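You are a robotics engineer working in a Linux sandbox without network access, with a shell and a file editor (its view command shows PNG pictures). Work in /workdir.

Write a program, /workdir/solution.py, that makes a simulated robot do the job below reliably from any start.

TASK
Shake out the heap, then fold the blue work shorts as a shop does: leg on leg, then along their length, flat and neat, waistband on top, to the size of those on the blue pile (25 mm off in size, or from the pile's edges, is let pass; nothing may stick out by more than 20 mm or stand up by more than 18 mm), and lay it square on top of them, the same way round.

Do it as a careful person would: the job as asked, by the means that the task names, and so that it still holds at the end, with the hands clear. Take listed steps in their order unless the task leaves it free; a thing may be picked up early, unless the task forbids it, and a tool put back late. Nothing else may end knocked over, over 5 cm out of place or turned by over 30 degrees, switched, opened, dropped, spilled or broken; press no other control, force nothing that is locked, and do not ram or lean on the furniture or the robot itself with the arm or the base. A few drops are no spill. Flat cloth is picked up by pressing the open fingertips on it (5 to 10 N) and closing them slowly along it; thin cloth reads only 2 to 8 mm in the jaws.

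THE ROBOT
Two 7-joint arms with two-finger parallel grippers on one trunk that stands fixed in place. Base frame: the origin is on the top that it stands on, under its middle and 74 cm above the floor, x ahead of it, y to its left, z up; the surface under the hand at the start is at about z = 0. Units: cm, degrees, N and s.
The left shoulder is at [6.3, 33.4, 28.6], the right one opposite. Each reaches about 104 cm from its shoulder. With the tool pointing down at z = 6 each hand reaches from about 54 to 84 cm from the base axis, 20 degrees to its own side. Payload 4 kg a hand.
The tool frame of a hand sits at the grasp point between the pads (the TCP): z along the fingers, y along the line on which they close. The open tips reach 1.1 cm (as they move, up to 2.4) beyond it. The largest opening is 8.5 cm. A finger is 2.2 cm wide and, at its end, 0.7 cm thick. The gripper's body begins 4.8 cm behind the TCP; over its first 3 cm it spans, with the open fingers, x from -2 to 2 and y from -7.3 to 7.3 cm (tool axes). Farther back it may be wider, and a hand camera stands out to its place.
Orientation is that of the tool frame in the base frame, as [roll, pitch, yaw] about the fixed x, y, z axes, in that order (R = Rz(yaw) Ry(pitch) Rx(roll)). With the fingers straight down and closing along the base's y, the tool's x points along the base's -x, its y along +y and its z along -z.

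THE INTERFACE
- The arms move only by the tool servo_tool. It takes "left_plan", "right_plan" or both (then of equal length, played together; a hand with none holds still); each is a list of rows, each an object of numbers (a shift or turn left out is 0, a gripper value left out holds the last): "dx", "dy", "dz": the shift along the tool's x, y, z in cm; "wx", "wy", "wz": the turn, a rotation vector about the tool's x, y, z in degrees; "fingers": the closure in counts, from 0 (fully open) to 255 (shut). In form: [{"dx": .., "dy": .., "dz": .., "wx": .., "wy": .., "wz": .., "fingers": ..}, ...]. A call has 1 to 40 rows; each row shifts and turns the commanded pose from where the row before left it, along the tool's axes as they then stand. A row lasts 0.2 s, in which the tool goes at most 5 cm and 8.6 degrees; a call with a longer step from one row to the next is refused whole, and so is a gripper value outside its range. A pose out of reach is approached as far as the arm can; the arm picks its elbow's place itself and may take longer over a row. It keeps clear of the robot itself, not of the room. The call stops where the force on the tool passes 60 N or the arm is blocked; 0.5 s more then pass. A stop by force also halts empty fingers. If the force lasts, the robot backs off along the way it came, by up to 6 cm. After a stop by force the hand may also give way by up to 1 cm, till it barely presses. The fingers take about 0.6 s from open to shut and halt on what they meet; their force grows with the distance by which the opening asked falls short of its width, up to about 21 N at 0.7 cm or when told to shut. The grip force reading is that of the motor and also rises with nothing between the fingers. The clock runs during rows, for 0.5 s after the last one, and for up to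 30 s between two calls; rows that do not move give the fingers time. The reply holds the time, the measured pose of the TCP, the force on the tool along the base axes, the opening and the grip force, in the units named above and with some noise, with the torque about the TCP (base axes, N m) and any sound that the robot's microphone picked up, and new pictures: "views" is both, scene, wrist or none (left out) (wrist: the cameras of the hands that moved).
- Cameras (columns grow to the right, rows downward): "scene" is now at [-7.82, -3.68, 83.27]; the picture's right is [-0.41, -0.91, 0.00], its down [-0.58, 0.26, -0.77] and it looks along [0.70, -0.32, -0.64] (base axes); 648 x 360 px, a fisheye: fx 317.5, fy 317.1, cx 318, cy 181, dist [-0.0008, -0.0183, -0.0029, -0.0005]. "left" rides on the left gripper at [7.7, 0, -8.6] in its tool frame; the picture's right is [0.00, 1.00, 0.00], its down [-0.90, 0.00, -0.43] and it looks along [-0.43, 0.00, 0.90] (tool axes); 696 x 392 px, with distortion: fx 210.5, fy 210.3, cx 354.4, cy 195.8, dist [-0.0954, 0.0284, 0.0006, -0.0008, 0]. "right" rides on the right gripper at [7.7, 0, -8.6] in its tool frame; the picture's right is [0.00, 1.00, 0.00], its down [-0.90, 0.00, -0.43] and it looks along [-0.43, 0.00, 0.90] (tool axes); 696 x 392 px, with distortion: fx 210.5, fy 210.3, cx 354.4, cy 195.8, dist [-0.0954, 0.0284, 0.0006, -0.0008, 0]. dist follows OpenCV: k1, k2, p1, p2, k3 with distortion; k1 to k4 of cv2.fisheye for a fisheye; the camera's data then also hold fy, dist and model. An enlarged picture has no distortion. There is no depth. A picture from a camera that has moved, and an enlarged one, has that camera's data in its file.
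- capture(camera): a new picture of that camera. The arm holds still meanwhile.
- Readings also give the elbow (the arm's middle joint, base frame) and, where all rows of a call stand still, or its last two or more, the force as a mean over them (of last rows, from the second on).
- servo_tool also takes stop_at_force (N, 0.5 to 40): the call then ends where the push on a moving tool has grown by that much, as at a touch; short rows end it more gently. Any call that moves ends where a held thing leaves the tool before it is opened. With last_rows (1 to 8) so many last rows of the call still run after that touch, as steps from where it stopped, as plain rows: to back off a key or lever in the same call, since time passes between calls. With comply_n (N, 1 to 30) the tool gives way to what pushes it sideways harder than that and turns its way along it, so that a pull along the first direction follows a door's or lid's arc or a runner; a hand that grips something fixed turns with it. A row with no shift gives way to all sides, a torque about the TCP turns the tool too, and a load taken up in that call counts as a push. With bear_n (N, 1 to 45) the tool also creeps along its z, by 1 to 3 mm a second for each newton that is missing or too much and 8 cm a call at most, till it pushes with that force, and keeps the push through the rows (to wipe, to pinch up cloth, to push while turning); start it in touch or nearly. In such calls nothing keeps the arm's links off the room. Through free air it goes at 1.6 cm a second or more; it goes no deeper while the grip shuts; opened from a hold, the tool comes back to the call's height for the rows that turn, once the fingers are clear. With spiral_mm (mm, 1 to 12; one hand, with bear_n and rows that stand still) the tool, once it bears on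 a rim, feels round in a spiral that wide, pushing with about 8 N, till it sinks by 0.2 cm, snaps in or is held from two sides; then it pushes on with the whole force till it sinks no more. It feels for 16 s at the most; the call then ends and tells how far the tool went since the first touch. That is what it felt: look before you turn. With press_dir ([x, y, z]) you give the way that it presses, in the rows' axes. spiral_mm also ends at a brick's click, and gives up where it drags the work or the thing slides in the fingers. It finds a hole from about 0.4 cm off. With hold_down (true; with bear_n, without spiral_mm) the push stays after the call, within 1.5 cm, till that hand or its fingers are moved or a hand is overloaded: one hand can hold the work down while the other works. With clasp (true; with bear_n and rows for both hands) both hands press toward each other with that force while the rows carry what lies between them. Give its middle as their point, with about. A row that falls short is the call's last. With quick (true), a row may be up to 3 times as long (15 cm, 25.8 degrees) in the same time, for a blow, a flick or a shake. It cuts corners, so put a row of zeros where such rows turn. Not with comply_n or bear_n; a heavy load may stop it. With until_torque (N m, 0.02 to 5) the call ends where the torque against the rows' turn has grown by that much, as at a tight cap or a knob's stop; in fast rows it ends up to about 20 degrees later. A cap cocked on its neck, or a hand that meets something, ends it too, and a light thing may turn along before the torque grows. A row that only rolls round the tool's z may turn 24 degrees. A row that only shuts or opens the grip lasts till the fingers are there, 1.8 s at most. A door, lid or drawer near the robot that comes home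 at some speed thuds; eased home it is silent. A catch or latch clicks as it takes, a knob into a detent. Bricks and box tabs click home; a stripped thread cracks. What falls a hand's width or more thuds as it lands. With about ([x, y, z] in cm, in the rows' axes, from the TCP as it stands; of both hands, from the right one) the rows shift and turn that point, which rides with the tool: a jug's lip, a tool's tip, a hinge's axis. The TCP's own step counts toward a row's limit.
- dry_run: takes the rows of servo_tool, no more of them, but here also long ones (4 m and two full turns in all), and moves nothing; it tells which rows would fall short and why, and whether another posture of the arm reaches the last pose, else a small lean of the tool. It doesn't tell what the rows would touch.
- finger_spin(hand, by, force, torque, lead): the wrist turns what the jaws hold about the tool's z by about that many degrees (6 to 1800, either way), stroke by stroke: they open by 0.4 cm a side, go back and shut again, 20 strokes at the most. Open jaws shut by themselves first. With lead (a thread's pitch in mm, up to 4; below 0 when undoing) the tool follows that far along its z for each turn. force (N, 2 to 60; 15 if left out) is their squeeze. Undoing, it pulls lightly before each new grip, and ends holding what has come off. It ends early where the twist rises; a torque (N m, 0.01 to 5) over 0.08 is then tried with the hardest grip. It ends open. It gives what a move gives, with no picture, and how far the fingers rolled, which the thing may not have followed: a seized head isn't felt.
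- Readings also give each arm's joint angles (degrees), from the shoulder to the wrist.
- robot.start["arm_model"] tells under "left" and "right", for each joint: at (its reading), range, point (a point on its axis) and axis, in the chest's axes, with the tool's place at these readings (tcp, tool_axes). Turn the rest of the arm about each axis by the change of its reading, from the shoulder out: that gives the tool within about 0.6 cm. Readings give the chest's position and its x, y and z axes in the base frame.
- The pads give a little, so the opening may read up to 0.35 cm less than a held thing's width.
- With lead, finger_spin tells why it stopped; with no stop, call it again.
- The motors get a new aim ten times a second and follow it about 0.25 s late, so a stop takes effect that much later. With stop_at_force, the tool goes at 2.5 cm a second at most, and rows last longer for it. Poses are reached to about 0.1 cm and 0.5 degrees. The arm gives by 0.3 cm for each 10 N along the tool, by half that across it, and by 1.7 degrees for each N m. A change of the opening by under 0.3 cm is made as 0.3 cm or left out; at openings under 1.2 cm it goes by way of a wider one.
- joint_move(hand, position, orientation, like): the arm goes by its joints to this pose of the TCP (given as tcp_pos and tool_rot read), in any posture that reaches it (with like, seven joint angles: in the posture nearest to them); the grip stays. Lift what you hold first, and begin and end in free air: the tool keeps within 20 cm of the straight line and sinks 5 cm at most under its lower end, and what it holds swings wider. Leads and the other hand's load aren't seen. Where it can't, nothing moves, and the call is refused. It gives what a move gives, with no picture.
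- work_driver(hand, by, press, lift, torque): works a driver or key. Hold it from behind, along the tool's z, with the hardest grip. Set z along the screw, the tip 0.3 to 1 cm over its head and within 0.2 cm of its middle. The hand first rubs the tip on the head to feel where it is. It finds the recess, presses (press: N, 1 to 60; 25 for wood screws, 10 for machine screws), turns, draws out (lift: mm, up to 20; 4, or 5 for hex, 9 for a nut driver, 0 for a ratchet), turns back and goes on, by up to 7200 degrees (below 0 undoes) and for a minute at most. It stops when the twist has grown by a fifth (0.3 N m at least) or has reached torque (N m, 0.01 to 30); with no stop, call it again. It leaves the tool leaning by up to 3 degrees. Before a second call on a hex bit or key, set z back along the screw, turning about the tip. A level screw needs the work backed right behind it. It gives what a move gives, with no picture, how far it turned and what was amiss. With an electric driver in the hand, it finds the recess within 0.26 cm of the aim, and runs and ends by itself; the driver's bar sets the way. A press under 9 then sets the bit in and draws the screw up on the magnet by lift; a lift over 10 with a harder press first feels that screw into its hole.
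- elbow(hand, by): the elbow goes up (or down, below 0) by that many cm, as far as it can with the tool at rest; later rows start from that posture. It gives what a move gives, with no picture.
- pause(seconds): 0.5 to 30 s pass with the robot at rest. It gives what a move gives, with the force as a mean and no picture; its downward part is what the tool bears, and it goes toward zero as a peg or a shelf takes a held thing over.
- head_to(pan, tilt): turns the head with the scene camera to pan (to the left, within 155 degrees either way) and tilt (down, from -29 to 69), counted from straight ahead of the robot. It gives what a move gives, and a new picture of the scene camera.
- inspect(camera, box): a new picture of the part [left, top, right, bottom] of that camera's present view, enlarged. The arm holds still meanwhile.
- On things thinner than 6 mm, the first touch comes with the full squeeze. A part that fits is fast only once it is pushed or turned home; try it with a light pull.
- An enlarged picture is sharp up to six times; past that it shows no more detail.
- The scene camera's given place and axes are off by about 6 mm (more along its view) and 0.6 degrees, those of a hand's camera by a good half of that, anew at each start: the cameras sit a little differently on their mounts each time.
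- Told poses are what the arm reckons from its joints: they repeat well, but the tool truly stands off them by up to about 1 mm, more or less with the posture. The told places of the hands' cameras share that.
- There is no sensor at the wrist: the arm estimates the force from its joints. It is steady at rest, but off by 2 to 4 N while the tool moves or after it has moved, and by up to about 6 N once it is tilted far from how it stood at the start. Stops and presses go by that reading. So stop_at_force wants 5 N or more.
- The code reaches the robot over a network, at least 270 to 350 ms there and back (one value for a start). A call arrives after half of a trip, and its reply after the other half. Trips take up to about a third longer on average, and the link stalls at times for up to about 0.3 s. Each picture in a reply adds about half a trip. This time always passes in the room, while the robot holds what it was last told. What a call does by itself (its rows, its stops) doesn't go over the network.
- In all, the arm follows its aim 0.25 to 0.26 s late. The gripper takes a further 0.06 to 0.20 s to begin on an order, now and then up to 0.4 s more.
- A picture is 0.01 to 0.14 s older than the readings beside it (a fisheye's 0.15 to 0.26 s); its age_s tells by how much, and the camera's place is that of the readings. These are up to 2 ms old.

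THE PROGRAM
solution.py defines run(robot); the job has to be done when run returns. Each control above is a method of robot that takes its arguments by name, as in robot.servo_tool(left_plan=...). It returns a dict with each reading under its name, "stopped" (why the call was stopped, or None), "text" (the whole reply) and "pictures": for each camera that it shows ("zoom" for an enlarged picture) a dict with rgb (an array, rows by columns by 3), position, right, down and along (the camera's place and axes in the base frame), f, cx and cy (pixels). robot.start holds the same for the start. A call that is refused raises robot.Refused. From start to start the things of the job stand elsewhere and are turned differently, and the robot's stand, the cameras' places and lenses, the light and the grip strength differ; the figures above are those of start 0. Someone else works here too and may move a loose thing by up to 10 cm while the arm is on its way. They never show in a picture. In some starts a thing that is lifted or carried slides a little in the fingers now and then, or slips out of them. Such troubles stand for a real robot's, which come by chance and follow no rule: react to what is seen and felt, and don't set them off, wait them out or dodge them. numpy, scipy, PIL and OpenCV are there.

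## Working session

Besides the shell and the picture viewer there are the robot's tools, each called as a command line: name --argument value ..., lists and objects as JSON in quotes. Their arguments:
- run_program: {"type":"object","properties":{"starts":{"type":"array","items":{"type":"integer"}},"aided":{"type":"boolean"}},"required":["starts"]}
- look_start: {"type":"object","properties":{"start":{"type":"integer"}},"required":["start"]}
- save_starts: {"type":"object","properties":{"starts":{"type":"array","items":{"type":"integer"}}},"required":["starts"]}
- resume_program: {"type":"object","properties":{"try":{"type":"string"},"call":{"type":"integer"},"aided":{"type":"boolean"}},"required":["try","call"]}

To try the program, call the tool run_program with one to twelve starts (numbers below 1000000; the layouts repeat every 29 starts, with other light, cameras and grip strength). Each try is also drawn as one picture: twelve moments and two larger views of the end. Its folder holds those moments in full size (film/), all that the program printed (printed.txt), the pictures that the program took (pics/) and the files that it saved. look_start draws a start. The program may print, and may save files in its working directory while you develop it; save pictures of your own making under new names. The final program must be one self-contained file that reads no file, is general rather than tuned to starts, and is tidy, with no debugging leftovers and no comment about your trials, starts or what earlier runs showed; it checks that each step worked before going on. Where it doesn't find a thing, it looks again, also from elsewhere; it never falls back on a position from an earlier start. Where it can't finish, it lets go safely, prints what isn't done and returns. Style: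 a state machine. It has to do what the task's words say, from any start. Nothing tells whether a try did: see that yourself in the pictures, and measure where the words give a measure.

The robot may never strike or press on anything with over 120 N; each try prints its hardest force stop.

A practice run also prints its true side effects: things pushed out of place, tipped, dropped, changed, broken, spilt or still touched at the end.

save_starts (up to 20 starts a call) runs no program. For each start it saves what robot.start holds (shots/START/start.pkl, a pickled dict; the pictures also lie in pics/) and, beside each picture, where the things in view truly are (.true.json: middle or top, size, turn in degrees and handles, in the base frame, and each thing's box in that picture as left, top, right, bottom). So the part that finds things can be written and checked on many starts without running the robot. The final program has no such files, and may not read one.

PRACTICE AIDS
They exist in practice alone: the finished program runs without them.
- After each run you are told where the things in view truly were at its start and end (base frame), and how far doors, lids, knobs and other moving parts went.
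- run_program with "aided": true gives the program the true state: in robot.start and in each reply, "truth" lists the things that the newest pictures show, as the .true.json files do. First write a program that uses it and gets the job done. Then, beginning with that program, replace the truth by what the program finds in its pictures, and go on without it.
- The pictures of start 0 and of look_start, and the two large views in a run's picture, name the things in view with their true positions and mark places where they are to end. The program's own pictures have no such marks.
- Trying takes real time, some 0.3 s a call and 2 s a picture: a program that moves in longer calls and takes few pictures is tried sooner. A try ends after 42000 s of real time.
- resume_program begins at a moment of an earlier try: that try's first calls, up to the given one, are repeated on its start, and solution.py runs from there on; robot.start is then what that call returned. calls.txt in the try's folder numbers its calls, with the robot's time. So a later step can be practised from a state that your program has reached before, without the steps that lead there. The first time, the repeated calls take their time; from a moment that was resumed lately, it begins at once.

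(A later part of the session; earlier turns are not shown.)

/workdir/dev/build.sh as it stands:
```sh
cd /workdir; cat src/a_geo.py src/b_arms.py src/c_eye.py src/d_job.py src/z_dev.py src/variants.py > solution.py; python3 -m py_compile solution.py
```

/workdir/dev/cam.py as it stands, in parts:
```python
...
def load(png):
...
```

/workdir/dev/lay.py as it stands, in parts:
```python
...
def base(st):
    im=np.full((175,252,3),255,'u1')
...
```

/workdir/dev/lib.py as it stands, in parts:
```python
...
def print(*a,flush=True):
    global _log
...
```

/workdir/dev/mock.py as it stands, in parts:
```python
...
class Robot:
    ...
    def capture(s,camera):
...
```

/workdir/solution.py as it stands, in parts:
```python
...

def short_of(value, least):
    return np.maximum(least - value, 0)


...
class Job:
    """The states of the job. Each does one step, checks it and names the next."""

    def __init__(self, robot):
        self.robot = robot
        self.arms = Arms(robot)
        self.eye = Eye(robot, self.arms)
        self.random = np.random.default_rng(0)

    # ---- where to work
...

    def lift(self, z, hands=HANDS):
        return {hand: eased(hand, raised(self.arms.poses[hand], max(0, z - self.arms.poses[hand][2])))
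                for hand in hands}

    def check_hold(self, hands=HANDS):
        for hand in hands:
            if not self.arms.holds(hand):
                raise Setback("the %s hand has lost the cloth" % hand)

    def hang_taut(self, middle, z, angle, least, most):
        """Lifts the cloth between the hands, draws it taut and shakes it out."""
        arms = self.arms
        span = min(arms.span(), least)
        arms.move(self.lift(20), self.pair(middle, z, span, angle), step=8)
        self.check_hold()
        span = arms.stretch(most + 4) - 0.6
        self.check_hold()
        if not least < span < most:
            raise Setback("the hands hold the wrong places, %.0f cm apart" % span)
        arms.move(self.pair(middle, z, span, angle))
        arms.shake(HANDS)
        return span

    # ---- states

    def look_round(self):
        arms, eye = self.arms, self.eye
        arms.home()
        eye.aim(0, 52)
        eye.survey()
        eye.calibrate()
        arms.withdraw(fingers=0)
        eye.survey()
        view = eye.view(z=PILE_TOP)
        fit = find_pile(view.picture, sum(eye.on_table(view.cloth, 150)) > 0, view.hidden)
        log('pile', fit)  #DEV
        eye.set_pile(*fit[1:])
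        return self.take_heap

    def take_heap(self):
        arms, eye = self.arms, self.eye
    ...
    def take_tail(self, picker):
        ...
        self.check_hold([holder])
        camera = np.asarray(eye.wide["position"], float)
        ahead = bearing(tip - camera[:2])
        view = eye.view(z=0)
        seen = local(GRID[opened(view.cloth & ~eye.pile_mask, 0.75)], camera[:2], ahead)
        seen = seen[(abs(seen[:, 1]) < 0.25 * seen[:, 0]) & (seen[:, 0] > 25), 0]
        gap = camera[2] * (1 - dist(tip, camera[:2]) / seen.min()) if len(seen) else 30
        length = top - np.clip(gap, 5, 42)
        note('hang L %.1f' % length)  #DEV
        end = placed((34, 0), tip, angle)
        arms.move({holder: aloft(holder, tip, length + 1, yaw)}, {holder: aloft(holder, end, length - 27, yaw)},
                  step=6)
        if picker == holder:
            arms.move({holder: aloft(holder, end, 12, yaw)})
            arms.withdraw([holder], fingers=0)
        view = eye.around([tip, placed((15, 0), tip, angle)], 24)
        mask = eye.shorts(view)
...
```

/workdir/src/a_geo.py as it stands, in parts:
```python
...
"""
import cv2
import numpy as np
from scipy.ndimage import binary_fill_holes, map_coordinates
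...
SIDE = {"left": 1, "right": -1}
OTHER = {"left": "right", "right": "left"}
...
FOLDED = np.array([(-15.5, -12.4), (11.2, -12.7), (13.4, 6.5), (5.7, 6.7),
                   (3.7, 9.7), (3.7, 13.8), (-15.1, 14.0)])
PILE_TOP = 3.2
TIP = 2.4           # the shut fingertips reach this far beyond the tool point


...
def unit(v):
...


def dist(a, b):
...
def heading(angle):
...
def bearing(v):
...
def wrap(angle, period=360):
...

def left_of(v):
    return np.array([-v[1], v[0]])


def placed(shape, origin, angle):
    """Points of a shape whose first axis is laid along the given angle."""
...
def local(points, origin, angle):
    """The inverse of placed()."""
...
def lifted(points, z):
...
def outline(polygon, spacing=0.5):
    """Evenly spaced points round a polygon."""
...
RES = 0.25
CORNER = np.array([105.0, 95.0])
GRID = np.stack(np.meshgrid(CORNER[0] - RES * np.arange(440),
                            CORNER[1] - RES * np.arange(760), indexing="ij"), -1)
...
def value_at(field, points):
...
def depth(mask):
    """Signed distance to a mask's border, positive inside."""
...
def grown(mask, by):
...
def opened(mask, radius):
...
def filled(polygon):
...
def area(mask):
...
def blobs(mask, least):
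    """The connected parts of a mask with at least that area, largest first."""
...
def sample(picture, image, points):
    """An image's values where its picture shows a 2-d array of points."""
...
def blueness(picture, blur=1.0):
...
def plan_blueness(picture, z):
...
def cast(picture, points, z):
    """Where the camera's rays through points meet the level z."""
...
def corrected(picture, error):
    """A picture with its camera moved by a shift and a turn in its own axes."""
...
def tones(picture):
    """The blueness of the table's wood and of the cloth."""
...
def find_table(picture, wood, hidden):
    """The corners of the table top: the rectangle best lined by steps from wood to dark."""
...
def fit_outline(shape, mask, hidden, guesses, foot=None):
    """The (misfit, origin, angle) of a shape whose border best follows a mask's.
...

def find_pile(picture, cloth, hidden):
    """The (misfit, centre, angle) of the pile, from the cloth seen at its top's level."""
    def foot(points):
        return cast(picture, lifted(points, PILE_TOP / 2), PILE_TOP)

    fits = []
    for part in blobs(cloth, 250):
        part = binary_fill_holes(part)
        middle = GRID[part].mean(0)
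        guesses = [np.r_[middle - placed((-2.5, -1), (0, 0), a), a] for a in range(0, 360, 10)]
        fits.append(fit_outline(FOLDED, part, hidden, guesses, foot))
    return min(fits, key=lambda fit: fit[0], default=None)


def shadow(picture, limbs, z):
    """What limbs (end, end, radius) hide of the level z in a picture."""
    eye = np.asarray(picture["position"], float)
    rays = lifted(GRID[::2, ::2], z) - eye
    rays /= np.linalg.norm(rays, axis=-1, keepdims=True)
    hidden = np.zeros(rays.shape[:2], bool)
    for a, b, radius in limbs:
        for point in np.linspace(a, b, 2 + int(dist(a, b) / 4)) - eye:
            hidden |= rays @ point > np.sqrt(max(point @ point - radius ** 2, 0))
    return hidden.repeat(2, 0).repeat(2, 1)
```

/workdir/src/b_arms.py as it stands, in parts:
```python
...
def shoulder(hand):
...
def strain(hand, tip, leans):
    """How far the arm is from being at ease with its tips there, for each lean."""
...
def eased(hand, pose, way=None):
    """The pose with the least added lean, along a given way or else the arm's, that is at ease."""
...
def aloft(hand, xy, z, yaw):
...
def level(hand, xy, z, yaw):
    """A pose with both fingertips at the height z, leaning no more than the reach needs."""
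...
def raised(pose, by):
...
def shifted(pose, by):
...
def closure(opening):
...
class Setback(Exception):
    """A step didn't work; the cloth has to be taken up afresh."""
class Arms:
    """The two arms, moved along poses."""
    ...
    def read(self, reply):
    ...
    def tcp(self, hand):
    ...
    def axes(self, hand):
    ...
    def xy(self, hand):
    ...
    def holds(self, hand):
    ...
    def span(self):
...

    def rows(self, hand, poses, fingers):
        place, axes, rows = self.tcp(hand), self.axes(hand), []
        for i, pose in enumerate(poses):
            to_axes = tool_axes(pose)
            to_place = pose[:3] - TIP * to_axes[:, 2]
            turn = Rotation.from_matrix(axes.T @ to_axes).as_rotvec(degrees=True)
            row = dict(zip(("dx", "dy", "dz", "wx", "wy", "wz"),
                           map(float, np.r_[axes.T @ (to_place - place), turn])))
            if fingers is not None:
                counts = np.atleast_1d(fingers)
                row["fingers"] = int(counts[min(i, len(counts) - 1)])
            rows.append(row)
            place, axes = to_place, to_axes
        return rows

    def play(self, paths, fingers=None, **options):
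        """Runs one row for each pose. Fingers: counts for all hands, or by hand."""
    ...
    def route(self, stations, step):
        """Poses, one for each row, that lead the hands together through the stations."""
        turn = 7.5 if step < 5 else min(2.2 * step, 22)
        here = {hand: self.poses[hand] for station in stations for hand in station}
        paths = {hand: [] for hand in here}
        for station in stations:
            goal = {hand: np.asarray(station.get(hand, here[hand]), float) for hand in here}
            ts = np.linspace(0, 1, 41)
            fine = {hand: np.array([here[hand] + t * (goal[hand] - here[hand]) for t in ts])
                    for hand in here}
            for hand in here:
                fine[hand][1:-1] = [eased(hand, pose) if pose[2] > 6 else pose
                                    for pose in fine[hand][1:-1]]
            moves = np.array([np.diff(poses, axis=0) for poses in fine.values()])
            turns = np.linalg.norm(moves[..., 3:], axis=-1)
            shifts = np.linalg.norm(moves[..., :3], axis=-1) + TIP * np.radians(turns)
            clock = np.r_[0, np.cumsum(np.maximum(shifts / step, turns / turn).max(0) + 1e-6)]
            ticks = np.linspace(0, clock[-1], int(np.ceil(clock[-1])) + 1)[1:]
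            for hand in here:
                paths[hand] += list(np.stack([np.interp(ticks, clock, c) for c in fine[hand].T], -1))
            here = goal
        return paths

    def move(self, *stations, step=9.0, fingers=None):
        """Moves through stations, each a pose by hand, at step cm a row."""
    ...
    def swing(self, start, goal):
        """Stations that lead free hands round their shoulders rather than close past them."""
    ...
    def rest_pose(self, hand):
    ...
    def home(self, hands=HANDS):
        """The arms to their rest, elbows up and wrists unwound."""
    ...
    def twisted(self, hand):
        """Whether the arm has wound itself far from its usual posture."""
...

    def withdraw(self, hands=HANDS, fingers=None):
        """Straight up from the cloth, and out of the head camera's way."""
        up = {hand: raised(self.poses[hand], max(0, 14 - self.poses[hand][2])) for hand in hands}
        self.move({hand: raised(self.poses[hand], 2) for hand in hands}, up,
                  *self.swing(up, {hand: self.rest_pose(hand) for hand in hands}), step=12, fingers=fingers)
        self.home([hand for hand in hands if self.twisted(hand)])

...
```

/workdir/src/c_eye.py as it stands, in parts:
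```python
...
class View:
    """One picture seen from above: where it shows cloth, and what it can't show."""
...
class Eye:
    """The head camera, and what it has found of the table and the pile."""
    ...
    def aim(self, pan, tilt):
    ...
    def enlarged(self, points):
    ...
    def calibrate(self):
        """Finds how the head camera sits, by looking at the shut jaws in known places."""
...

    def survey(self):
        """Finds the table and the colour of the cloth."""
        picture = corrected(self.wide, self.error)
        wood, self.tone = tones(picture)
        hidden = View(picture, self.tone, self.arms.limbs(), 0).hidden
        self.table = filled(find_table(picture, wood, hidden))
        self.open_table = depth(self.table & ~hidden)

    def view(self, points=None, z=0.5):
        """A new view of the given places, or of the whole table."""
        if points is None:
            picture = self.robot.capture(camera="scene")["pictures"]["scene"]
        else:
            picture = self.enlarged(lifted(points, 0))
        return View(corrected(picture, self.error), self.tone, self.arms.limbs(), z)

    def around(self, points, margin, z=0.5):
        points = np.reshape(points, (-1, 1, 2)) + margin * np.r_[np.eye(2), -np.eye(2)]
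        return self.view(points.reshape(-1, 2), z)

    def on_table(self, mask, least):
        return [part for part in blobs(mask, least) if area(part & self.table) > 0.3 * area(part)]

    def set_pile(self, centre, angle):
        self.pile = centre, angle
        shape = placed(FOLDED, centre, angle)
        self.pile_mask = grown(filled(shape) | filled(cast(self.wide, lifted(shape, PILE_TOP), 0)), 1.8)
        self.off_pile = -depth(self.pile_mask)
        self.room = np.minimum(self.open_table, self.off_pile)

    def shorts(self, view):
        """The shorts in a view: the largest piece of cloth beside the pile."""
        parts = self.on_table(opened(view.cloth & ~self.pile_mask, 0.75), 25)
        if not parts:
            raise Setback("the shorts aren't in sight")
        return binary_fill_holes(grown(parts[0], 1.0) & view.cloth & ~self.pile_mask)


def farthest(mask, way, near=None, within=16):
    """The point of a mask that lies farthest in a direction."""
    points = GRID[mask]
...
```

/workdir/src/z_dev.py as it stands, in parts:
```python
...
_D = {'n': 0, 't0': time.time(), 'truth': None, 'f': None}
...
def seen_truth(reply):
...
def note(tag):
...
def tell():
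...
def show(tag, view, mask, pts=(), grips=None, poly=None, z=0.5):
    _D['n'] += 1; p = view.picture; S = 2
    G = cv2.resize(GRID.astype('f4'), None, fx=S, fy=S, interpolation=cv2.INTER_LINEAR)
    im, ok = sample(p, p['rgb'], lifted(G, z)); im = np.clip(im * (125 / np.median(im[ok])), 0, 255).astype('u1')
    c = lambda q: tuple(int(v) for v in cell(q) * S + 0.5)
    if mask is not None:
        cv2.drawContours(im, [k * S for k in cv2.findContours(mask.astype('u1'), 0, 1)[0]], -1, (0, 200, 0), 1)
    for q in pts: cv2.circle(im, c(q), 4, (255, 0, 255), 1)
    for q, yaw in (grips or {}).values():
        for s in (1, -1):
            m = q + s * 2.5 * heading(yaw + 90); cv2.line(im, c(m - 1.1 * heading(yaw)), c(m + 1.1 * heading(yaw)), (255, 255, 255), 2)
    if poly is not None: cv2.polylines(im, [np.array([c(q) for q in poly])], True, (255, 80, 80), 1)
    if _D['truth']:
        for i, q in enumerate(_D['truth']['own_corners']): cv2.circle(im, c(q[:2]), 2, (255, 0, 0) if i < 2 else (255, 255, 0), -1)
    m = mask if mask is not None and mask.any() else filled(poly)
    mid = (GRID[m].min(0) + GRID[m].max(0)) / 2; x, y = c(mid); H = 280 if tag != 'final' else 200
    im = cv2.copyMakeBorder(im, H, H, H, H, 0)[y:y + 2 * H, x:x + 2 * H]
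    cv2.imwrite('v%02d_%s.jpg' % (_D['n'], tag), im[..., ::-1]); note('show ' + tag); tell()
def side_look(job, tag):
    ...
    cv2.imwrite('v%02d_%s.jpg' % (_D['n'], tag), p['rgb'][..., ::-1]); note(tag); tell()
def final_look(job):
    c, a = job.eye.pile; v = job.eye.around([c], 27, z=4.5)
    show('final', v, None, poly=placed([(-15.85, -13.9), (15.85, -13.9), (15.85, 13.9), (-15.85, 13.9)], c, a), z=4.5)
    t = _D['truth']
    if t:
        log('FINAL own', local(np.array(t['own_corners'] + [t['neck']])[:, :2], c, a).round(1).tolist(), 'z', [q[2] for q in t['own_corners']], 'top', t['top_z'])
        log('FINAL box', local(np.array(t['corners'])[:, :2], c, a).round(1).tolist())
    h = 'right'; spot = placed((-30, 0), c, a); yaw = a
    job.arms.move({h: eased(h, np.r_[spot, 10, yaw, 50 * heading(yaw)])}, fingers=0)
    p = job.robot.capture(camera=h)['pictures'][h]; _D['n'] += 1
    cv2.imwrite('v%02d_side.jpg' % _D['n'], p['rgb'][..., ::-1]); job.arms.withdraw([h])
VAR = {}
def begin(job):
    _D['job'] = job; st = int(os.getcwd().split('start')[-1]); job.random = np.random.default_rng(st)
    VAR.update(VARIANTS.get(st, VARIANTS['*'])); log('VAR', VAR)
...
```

View /workdir/dev/m.png

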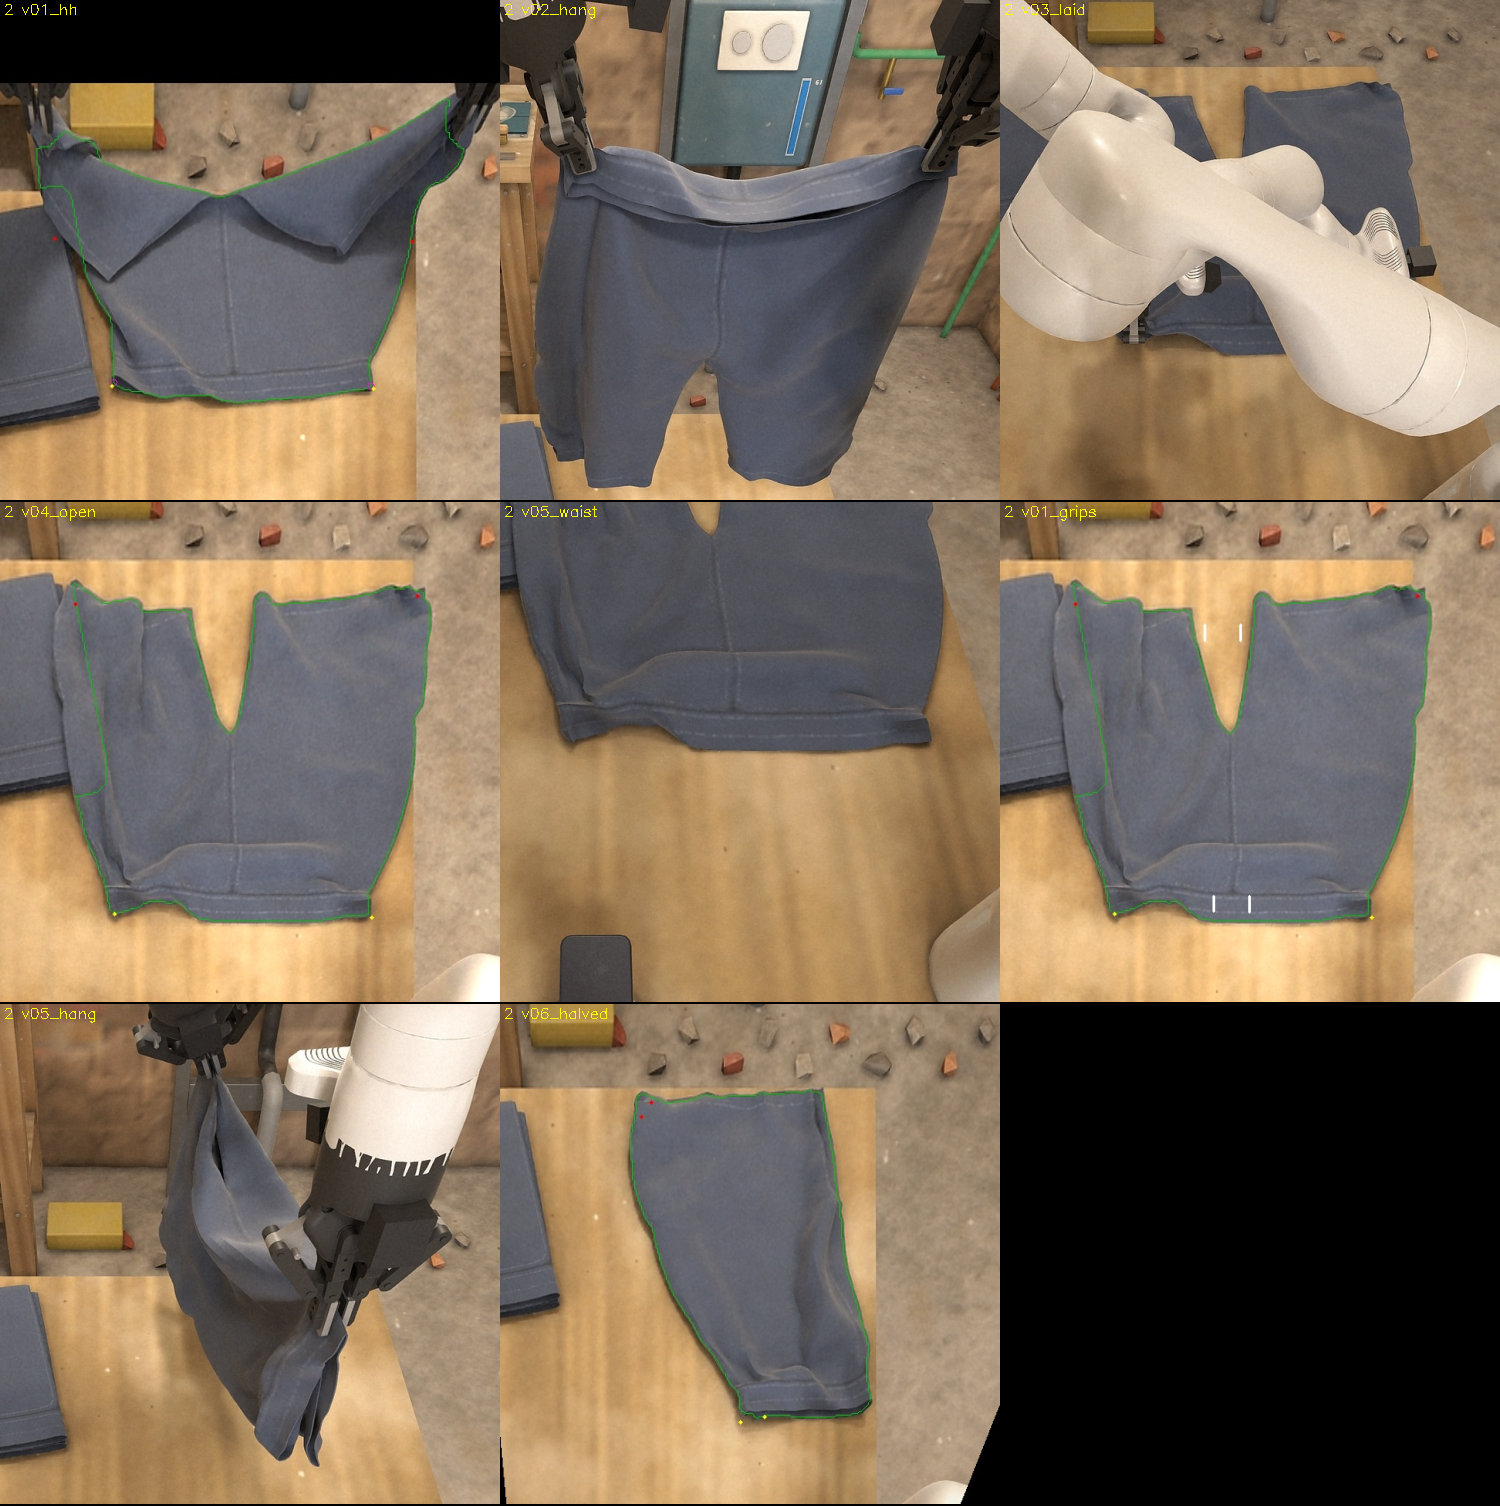

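```bash
cd /workdir && python3 -c "
import pickle
s=pickle.load(open('shots/0/start.pkl','rb'))
for h in ('left','right'):
    m=s['arm_model'][h]; print(h, type(m), m if not isinstance(m,dict) else {k:(v if k!='joints' else [j['range'] for j in v]) for k,v in m.items()})
" | cut -c1-900; cat dev/mont.py; grep -h SHORT runs/029_start2/log.txt | cut -c1-900; grep -h -A0 "hang L" runs/013_start*/log.txt | cut -c1-14 | tr '\n' ' '; grep -h SETBACK runs/013_start*/log.txt | cut -c1-150; nproc
```

```text
left <class 'dict'> {'at': [36.47, 39.95, -23.22, 55.82, 14.69, 86.69, 124.45], 'range': [[-175.0, 175.0], [-126.0, 126.0], [-175.0, 175.0], [2.0, 145.0], [-175.0, 175.0], [-117.0, 117.0], [-175.0, 175.0]], 'point': [[6.0, 33.0, -12.83], [6.32, 33.43, 0.0], [17.56, 25.91, 16.13], [27.92, 17.53, 32.42], [39.19, 0.01, 31.38], [45.16, -8.72, 30.77], [45.15, -8.73, 14.02]], 'axis': [[0.0, 0.0, -1.0], [0.5944, 0.8042, 0.0], [0.5164, -0.3817, 0.7666], [0.7893, 0.5593, -0.2532], [0.5648, -0.8232, -0.0576], [0.8246, 0.5658, 0.0], [0.0, -0.0001, -1.0]], 'slides': [False, False, False, False, False, False, False], 'tcp': [45.15, -8.73, -0.18], 'tool_axes': [[-1.0, -0.0002, 0.0], [-0.0002, 1.0, -0.0001], [0.0, -0.0001, -1.0]]}
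right <class 'dict'> {'at': [-7.59, 6.11, 26.53, 91.41, -2.8, 83.1, -145.57], 'range': [[-175.0, 175.0], [-126.0, 126.0], [-175.0, 175.0], [2.0, 145.0], [-175.0, 175.0], [-117.0, 117.0], [-175.0, 175.0]], 'point': [[6.0, -33.0, -12.83], [5.93, -33.53, 0.0], [8.07, -34.46, 20.92], [10.64, -34.23, 41.81], [28.09, -45.37, 39.28], [36.78, -51.28, 38.02], [36.81, -51.26, 21.27]], 'axis': [[0.0, 0.0, 1.0], [0.1321, 0.9912, 0.0], [-0.1056, 0.0141, -0.9943], [0.5584, 0.8282, -0.0476], [-0.82, 0.5598, 0.1198], [0.5639, 0.8258, 0.0009], [-0.0009, -0.0005, 1.0]], 'slides': [False, False, False, False, False, False, False], 'tcp': [36.82, -51.25, 7.07], 'tool_axes': [[-1.0, -0.0017, -0.0009], [-0.0017, 1.0, 0.0005], [0.0009, 0.0005, -1.0]]}
import sys,cv2,numpy as np,re
def mont(ims,cols,h=None):
    H=h or max(i.shape[0] for i in ims)
    ims=[cv2.resize(i,(int(i.shape[1]*H/i.shape[0]),H),interpolation=cv2.INTER_AREA if i.shape[0]>H else cv2.INTER_CUBIC) for i in ims]
    rows=[np.hstack(ims[i:i+cols]) for i in range(0,len(ims),cols)]
    W=max(r.shape[1] for r in rows)
    return np.vstack([np.pad(r,((0,2),(0,W-r.shape[1]),(0,0))) for r in rows])
if __name__=='__main__':
    cols=int(sys.argv[1]); h=int(sys.argv[2]); ims=[]
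    for f in sys.argv[3:]:
        i=cv2.imread(f); i=cv2.resize(i,(int(i.shape[1]*h/i.shape[0]),h),interpolation=cv2.INTER_AREA if i.shape[0]>h else cv2.INTER_CUBIC)
        m=re.search(r'start(\d+)',f)
        cv2.putText(i,(m.group(1)+' ' if m else '')+f.split('/')[-1][:-4],(3,14),0,0.5,(0,255,255),1); ims.append(i)
    cv2.imwrite('/workdir/dev/m.png',mont(ims,cols,h))
SHORT 77.6 time: 211.3 | left_tcp_pos: [71.06, 35.33, 16.47] | left_tool_rot: [179.9, 0.4, -77.9] | left_ft_force: [0.1, -1.5, -0.8] | left_wrist_torque: [0.13, 0.19, -0.08] | left_width: 3.51 | left_grip_force: 0.0 | left_joint angles: [-4.3, 54.8, -6.6, 45.5, 5.9, 80.0, 77.3] | left_elbow: [40.2, 36.1, 52.89] | right_tcp_pos: [73.11, 12.25, 15.48] | right_tool_rot: [-163.6, 6.9, -77.5] | right_ft_force: [-1.1, 0.0, -0.1] | right_wrist_torque: [-0.08, 0.02, -0.06] | right_width: 3.48 | right_grip_force: 0.1 | right_joint angles: [36.1, 73.6, 36.0, 8.5, -36.0, 81.8, -109.6] | right_elbow: [39.1, -9.69, 40.1] | right hand out of reach, approached as far as the arm can: row 3 (row 3: joint 4 at its end (1 is at the shoulder); short by 0.8 cm and 2.0 degrees) | left joints allow a turn about the tool's z of: [110.0, -270.0] | right joints allow a turn about the tool's z of: [60.0, -280.0] |
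hang L 49.0 t  -- hang L 58.7 t  -- hang L 47.5 t  -- hang L 51.1 t  -- hang L 53.3 t  -- hang L 65.0 t  -- hang L 49.0 t  -- hang L 51.1 t  -- hang L 50.4 t  -- hang L 55.3 t  -- hang L 49.0 t  -- hang L 59.8 t  -- hang L 49.0 t  -- hang L 45.3 t  -- hang L 61.8 t  -- hang L 40.5 t  -- hang L 40.2 t  -- hang L 44.2 t  -- hang L 58.0 t  -- hang L 48.2 t  -- hang L 60.0 t  -- hang L 49.0 t  -- hang L 60.9 t  -- hang L 48.2 t  -- hang L 50.5 t  -- hang L 42.1 t  -- hang L 38.6 t  -- hang L 52.0 t  -- hang L 61.1 t  -- hang L 40.2 t  -- hang L 49.0 t  -- hang L 45.8 t  -- hang L 60.3 t  -- hang L 38.7 t  -- hang L 52.1 t  SETBACK the shorts aren't in sight
SETBACK the shorts aren't in sight
SETBACK the hands hold the wrong places, 47 cm apart
SETBACK the hands hold the wrong places, 28 cm apart
SETBACK the hands hold the wrong places, 50 cm apart
SETBACK the right hand has lost the cloth
SETBACK the hands hold the wrong places, 28 cm apart
SETBACK the shorts aren't in sight
SETBACK the shorts aren't in sight
SETBACK a corner isn't where it should be
SETBACK the hands hold the wrong places, 48 cm apart
SETBACK a corner isn't where it should be
SETBACK a corner isn't where it should be
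SETBACK the corners lie 30 cm apart
SETBACK a corner isn't where it should be
SETBACK the hands hold the wrong places, 41 cm apart
SETBACK a corner isn't where it should be
SETBACK a move was stopped: stopped in row 9 (left hand): the held thing left the tool; the commanded pose is now the measured one
SETBACK the shorts aren't in sight
SETBACK the hands hold the wrong places, 29 cm apart
SETBACK the corners lie 27 cm apart
2
```

```bash
cd /workdir && for f in $(grep -l "aren't in sight" runs/013_start*/log.txt); do echo "# $f"; grep -B7 -m1 "aren't in sight" $f | sed -E 's/ box .*//; s/ J\[[^]]*\]//g; s/ F\[[^]]*\]//g' | cut -c1-170; done; grep -h "^pinch" runs/013_start*/log.txt | sed -E 's/ J\[[^]]*\]//g; s/ F\[[^]]*\]//g' | awk '{print}' | grep -oE "\[[-0-9.,]+\] w[0-3]\.[0-9]+" | awk -F'[][,]' '$4<4 {printf "%s/%d/%s ", $4, sqrt($6*$6+$7*$7), $8}' | tr -d ' ' | sed 's/w/ w/g' | fold -w 200 | head -12
```

```text
# runs/013_start1/log.txt
hang L 58.7 t 71.7 cpu 877 | l [41.1, -17.8, 79.1, -55.6, 38.4, -56.1] w0.85 | r [34.0, -50.0, 33.2, 0.2, -0.1, -0.1] w8.53
show tail t 75.7 cpu 936 | l [49.7, 14.7, 31.6, -55.4, 0.0, -0.4] w0.85 | r [34.0, -50.0, 33.2, 0.2, -0.1, -0.1] w8.53
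   T [[49.1, 15.5, 32.0], [42.0, -16.4, 0.1], [39.5, -28.1, 0.1], [44.0, 6.1, 4.1]] neck [41.6, -10.9, 0.7] top 34.5 open 0.22
pinch t 88.2 cpu 1149 | l [49.6, 14.7, 31.6, -55.5, 0.0, -0.4] w0.85 | r [41.5, -26.6, 0.1, 52.0, 0.1, 0.0] w0.65
== take_seam
spot [32. -5.] -15 3.5
taut 57.4 t 93.8 cpu 1252 | l [50.3, 32.1, 54.2, -15.7, 15.9, -1.8] w0.88 | r [35.3, -23.3, 53.8, -14.3, 13.5, 5.6] w0.71
SETBACK the shorts aren't in sight
# runs/013_start15/log.txt
== take_heap
show heap t 28.6 cpu 35 | l [34.2, 50.0, 32.9, -0.2, -0.0, -0.2] w8.47 | r [34.1, -50.0, 33.0, -0.0, 0.1, -0.1] w8.47
   T [[55.8, -14.7, 0.1], [60.4, -24.9, 0.1], [58.6, -27.1, 2.6], [51.6, -15.5, 0.5]] neck [62.8, -25.8, 4.5] top 9.5 open 0.19
pinch t 40.6 cpu 236 | l [34.2, 50.0, 32.9, -0.2, -0.0, -0.2] w8.47 | r [56.5, -12.9, 1.9, 21.6, 0.3, 0.4] w1.41
== take_hem
spot [ 47. -12.] -75 0.0
hang L 49.0 t 49.3 cpu 489 | l [33.8, 50.1, 32.9, 0.3, -0.0, 0.3] w8.47 | r [47.1, -11.6, 78.5, 27.3, 51.2, 26.1] w1.18
SETBACK the shorts aren't in sight
# runs/013_start6/log.txt
== take_heap
show heap t 79.6 cpu 951 | l [33.9, 49.8, 32.8, -0.0, 0.2, -1.2] w8.53 | r [34.0, -50.0, 33.0, -0.0, 0.1, -0.1] w8.53
   T [[43.4, -14.6, 0.1], [44.1, -20.4, 0.1], [50.0, -49.0, 7.4], [48.6, -50.9, 0.8]] neck [55.8, -48.0, 9.8] top 17.2 open 0.32
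pinch t 87.9 cpu 1076 | l [33.9, 49.8, 32.8, -0.2, 0.2, -0.4] w8.53 | r [37.2, -19.1, 1.9, 23.9, 0.0, 0.4] w1.43
== take_hem
spot [ 47. -12.] -75 0.0
hang L 49.0 t 95.8 cpu 1278 | l [34.1, 50.0, 33.0, 0.3, 0.1, 0.1] w8.53 | r [47.0, -11.8, 78.7, 27.0, 51.5, 25.9] w1.27
SETBACK the shorts aren't in sight
```

```bash
cd /workdir && python3 dev/mont.py 3 330 $(ls runs/013_start15/pics/*.png | tail -3) $(ls runs/013_start6/pics/*.png | tail -3) $(ls runs/013_start1/pics/*.png | tail -3); ls runs/013_start15/pics/*.png | tail -8; grep -A14 -m1 "aren't in sight" runs/013_start15/log.txt | cut -c1-150
```

```text
runs/013_start15/pics/008_zoom.png
runs/013_start15/pics/011_zoom.png
runs/013_start15/pics/012_zoom.png
runs/013_start15/pics/014_scene.png
runs/013_start15/pics/015_scene.png
runs/013_start15/pics/022_scene.png
runs/013_start15/pics/024_zoom.png
runs/013_start15/pics/028_scene.png
SETBACK the shorts aren't in sight
setback t 54.2 cpu 603 | l [33.8, 50.1, 32.9, 0.3, -0.0, 0.3] F[2, 1, -3] w8.47 | r [55.9, -44.7, 22.0, 27.4, 0.3, 0.3] F[0, 1, 0] w1.18
== take_heap
SETBACK the shorts aren't in sight
setback t 59.2 cpu 659 | l [34.0, 49.9, 33.0, -0.1, 0.2, -0.1] F[0, 0, -2] w8.47 | r [33.9, -49.8, 33.0, -0.4, 0.4, -0.2] F[0, 0, -1] w8.51
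```

View /workdir/dev/m.png

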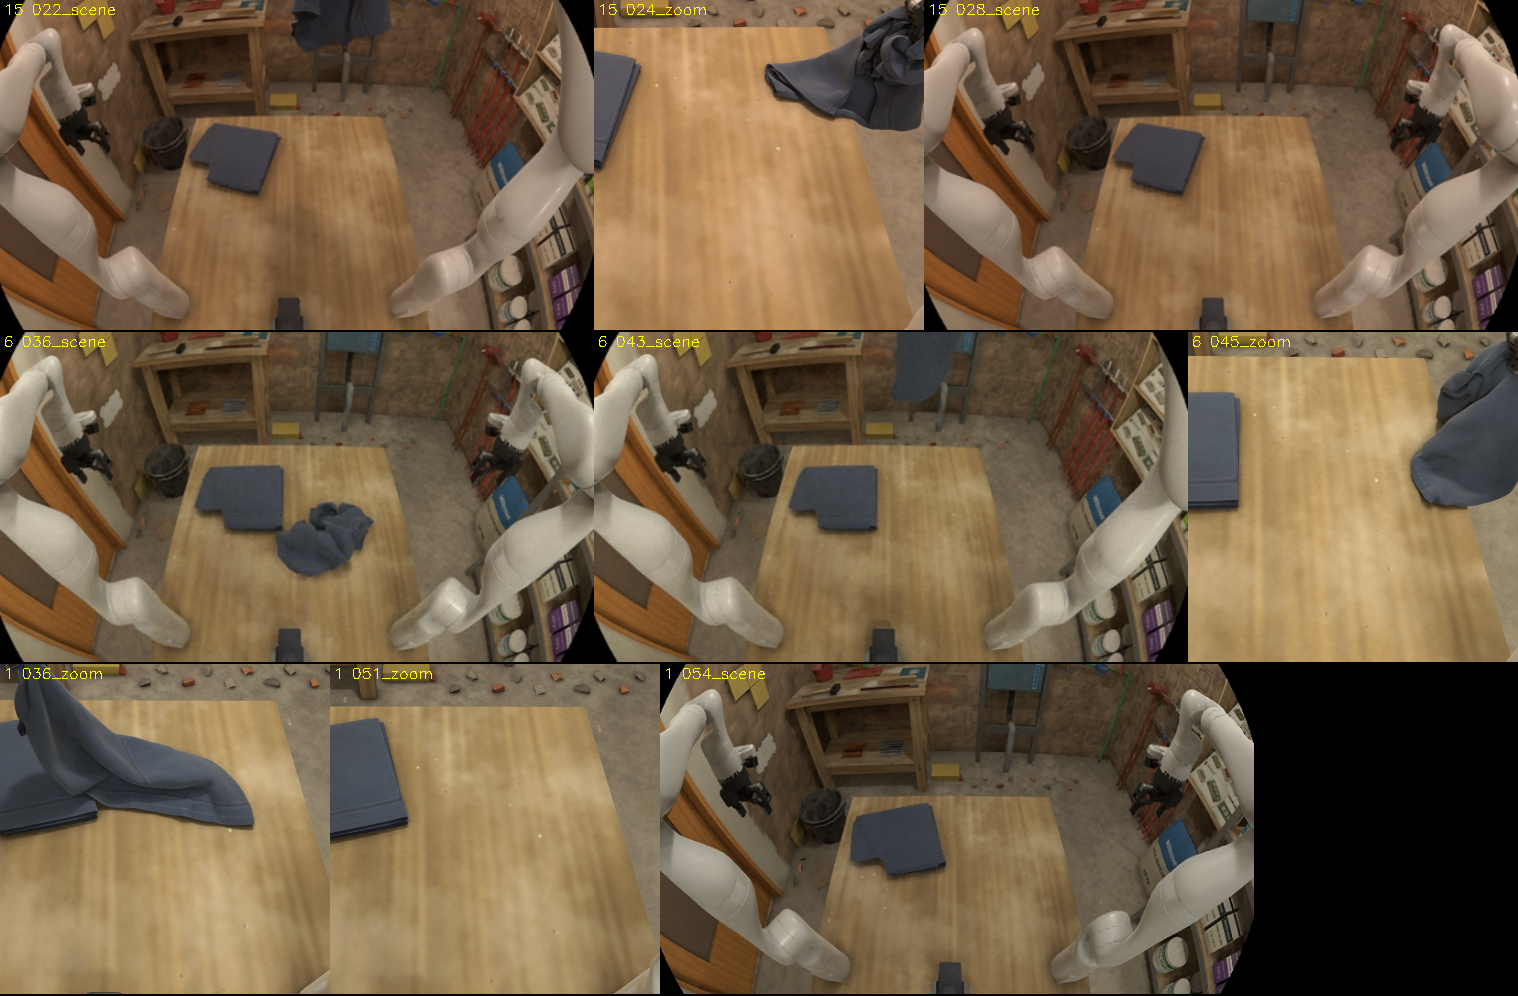

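```bash
cd /workdir && cp -r src src_old && python3 - <<'EOF'
import re
s=open('src/b_arms.py').read()
a=s.index('    def withdraw(')
s=s[:a]+'''    def lift(self, z, hands=HANDS):
        """A station straight above the hands, at z or higher."""
        return {hand: raised(self.poses[hand], max(0, z - self.poses[hand][2])) for hand in hands}

    def withdraw(self, hands=HANDS, fingers=None):
        """Straight up from the cloth, and out of the head camera's way."""
        up = self.lift(14, hands)
        self.move({hand: raised(self.poses[hand], 2) for hand in hands}, up,
                  *self.swing(up, {hand: self.rest_pose(hand) for hand in hands}), step=12, fingers=fingers)
        self.home([hand for hand in hands if self.twisted(hand)])

    def let_go(self, hands=HANDS, opening=5.0):
        self.play({hand: [self.poses[hand]] * 2 for hand in hands}, closure(opening))

    def reach(self, low, openings):
        """Brings free hands down on poses by hand, from above."""
        start = self.lift(12, low)
        self.move(start, *self.swing(start, {hand: raised(pose, 11) for hand, pose in low.items()}),
                  {hand: raised(pose, 2.5) for hand, pose in low.items()}, low, low,
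                  fingers={hand: closure(openings[hand]) for hand in low})

    def pinch(self, grips, over=0.0, force=7):
        """Presses the open tips on the cloth and closes them slowly along it."""
        self.reach({hand: level(hand, grip.place, over + 0.5, grip.yaw) for hand, grip in grips.items()},
                   {hand: grip.opening for hand, grip in grips.items()})
        shares = np.r_[0, 0, 0, np.linspace(0, 1, 7)]
        self.play({hand: [shifted(self.poses[hand], share * grip.slide) for share in shares]
                   for hand, grip in grips.items()},
                  {hand: [closure(grip.opening + share * (grip.rest - grip.opening)) for share in shares]
                   for hand, grip in grips.items()}, bear_n=force)
        note('pinch')  #DEV

    def shake(self, hands=HANDS, stroke=8):
        reply = self.play({hand: [raised(self.poses[hand], -stroke), self.poses[hand]] * 2
                           + [self.poses[hand]] * 2 for hand in hands}, quick=True)
        if reply["stopped"]:
            raise Setback("the shaking was stopped: " + str(reply["stopped"]))

    def check_hold(self, hands=HANDS):
        for hand in hands:
            if not self.holds(hand):
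                raise Setback("the %s hand doesn't hold the cloth" % hand)


class Grip:
    """A pinch: its place and yaw, the openings before and after, and how the hand slides meanwhile."""

    def __init__(self, place, yaw, opening, slide=(0, 0), rest=0.0):
        self.place, self.yaw, self.opening = np.asarray(place, float), yaw, opening
        self.slide, self.rest = np.asarray(slide, float), rest


def roll(hand, place, yaw):
    """How far a wrist is rolled from its middle."""
    return abs(yaw - bearing(place - shoulder(hand)[:2]))


def choose_yaws(grips, later=None):
    """Turns each grip by half a turn or not, to leave the wrists the most room.

    Later holds the places by hand to which the cloth is then carried.
    """
    hands = list(grips)
    axis = bearing(grips["left"].place - grips["right"].place) if later else 0
    turn = wrap(bearing(later["left"] - later["right"]) - axis) if later else 0

    def cost(yaws):
        rolls = [roll(hand, grips[hand].place, yaw) for hand, yaw in zip(hands, yaws)]
        if later is None:
            return max(rolls)
        rolls += [roll(hand, later[hand], yaw + turn) for hand, yaw in zip(hands, yaws)]
        cameras = [grips[hand].place + 11 * heading(yaw) for hand, yaw in zip(hands, yaws)]
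        return max(rolls) + 0.1 * sum(rolls) + 20 * max(0, 14 - dist(*cameras))

    options = [wrap(grips[hand].yaw, 180) + np.array([-180, 0, 180]) for hand in hands]
    for hand, yaw in zip(hands, min(itertools.product(*options), key=cost)):
        grips[hand].yaw = float(yaw)
    return grips


class Hold:
    """Cloth that hangs between the two hands, which keep their distance and their yaws to it."""

    def __init__(self, arms, span, yaw=None):
        self.arms, self.span = arms, span
        self.middle = (arms.xy("left") + arms.xy("right")) / 2
        self.axis = bearing(arms.xy("left") - arms.xy("right"))
        self.yaws = {hand: arms.yaw(hand) - self.axis if yaw is None else yaw for hand in HANDS}

    def station(self, middle, z, make=aloft):
        return {hand: make(hand, middle + SIDE[hand] * self.span / 2 * heading(self.axis), z,
                           self.axis + self.yaws[hand]) for hand in HANDS}

    def carry(self, places, z):
        """Lifts the cloth, and brings the hands over places by hand."""
        start, axis, goal = self.middle, self.axis, (places["left"] + places["right"]) / 2
        turn = wrap(bearing(places["left"] - places["right"]) - axis)
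        stations = [self.arms.lift(6), self.station(start, 0.55 * z)]
        for share in np.linspace(0, 1, 3 + int(abs(turn) / 20))[1:]:
            self.axis = axis + share * turn
            stations.append(self.station(start + share * (goal - start), z * min(1, 0.55 + share)))
        self.middle = goal
        self.arms.move(*stations, step=8)
        self.arms.check_hold()

    def lay(self, end, way, path, over=0.0):
        """Draws the cloth out along a way, by a path of (distance before the end, height)."""
        self.middle = end
        self.arms.move(*[self.station(end - back * way, over + z, aloft if z > 4 else level)
                         for back, z in path], step=7)
        self.arms.check_hold()

    def release(self, sweeps, opening):
        """Opens the hands and sweeps each a little way, so that the pinched pleat falls over."""
        shares = (0, 0.2, 0.6, 1, 1)
        self.arms.play({hand: [shifted(self.arms.poses[hand], share * sweeps[hand]) for share in shares]
                        for hand in HANDS}, closure(opening))
'''
s=s.replace('''                fine[hand][1:-1] = [eased(hand, pose) if pose[2] > 6 else pose
                                    for pose in fine[hand][1:-1]]''','''                fine[hand][1:] = [eased(hand, pose) if pose[2] > 7 else pose for pose in fine[hand][1:]]
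                goal[hand] = fine[hand][-1]''')
open('src/b_arms.py','w').write(s)

s=open('src/a_geo.py').read()
s=s.replace('import cv2\n','import functools\nimport itertools\n\nimport cv2\n')
s=s.replace('''def left_of(v):
    return np.array([-v[1], v[0]])
''','''def short_of(value, least):
    return np.maximum(least - value, 0)
''')
open('src/a_geo.py','w').write(s)

s=open('src/c_eye.py').read()
s=s[:s.index('    def survey(')]+'''    def survey(self):
        """Finds the table and the colour of the cloth."""
        self.backdrop = corrected(self.wide, self.error)
        wood, self.tone = tones(self.backdrop)
        hidden = View(self.backdrop, self.tone, self.arms.limbs(), 0).hidden
        self.table = filled(find_table(self.backdrop, wood, hidden))
        self.on_wood = depth(self.table)
        self.in_sight = depth(self.table & ~hidden)

    def picture(self):
        reply = self.robot.capture(camera="scene")
        seen_truth(reply)  #DEV
        return corrected(reply["pictures"]["scene"], self.error)

    def view(self, z=0.5):
        """A new view of the whole table."""
        return View(self.picture(), self.tone, self.arms.limbs(), z)

    def around(self, points, margin, z=0.5):
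        """A new, enlarged view of some places."""
        points = np.reshape(points, (-1, 1, 2)) + margin * np.r_[np.eye(2), -np.eye(2)]
        picture = self.enlarged(lifted(points.reshape(-1, 2), 0))
        return View(corrected(picture, self.error), self.tone, self.arms.limbs(), z)

    def from_hand(self, point, z):
        """A view of some cloth from above, by the camera of the nearer hand."""
        arms = self.arms
        hand = min(HANDS, key=lambda hand: dist(point, shoulder(hand)[:2]))
        out = bearing(point - shoulder(hand)[:2])
        pose = aloft(hand, point - 4 * heading(out), 27, out)
        arms.move(*arms.swing(arms.lift(20, [hand]), {hand: pose}), {hand: pose}, fingers=0)
        picture = self.robot.capture(camera=hand)["pictures"][hand]
        tone = float(np.median(plan_blueness(picture, z)[0][dist(GRID, point) < 5]))
        view = View(picture, tone, arms.fingers(hand), z)
        arms.withdraw([hand])
        return view

    def on_table(self, mask, least):
        return [part for part in blobs(mask, least) if area(part & self.table) > 0.3 * area(part)]

    def fit_pile(self, view, near=None):
        """Takes the pile's place from a view, if some piece of cloth there has its outline."""
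        parts = self.on_table(view.cloth, 250)
        if near is not None:
            parts = [part for part in parts if dist(GRID[part].mean(0), near) < 16]
        misfit, centre, angle = find_pile(view.picture, parts, view.hidden)
        log('pile', round(misfit, 3), np.round(centre, 1), round(angle, 1))  #DEV
        if misfit > 0.16:
            return False
        shape = placed(FOLDED, centre, angle)
        self.pile = centre, angle
        self.pile_hidden = area(filled(shape) & view.hidden) / area(filled(shape))
        self.pile_mask = grown(filled(shape) | filled(cast(self.wide, lifted(shape, PILE_TOP), 0)), 1.5)
        self.off_pile = -depth(self.pile_mask)
        self.room = np.minimum(self.in_sight, self.off_pile)
        return True

    def look_at_pile(self):
        """Looks closely where the pile now is; the hands must be free."""
        centre = self.pile[0]
        if not self.fit_pile(self.around([centre], 30, PILE_TOP), centre) or self.pile_hidden > 0.08:
            view = self.from_hand(self.pile[0], PILE_TOP)
            self.fit_pile(view, centre)
            show('pile', view, None, poly=placed(FOLDED, *self.pile), z=PILE_TOP)  #DEV

    def shorts(self, view):
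        """The shorts in a view: the largest piece of cloth beside the pile."""
        parts = self.on_table(opened(view.cloth & ~self.pile_mask, 0.75), 25)
        if not parts:
            raise Setback("the shorts aren't in sight")
        return binary_fill_holes(grown(parts[0], 1.0) & view.cloth & ~self.pile_mask)

    def hanging_length(self, hand):
        """How far the cloth hangs down from a hand, seen on an upright plane through it."""
        picture, (x, y, top) = self.picture(), self.arms.poses[hand][:3]
        across = heading(bearing((x, y) - picture["position"][:2]) + 90)
        heights, offsets = np.arange(8, top - 22, 0.5), np.arange(-12, 12.1, 0.5)
        plane = np.array([lifted((x, y) + offsets[:, None] * across, z) for z in heights])
        now, before = (sample(p, blueness(p), plane)[0] for p in (picture, self.backdrop))
        behind = cast(picture, plane, 0)
        wood = (value_at(self.on_wood, behind) > 1) & (behind[..., 0] < CORNER[0])
        cloth = ((abs(now - self.tone) < 0.06) & (wood | (before < now - 0.05))
                 & (value_at(self.off_pile, behind) > 0))
        rows = np.flatnonzero(cv2.erode(cloth.astype("u1"), np.ones((3, 3))).any(1))
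        return float(top - heights[rows[0]]) if len(rows) else 28.0


# ---------------------------------------------------------------- reading outlines

def profile(points, along):
    """For each step along the second axis, the least first coordinate of the points there."""
    steps = np.round((points[:, 1] - along[0]) / (along[1] - along[0])).astype(int)
    inside = (steps >= 0) & (steps < len(along))
    least = np.full(len(along), np.inf)
    np.minimum.at(least, steps[inside], points[inside, 0])
    return least


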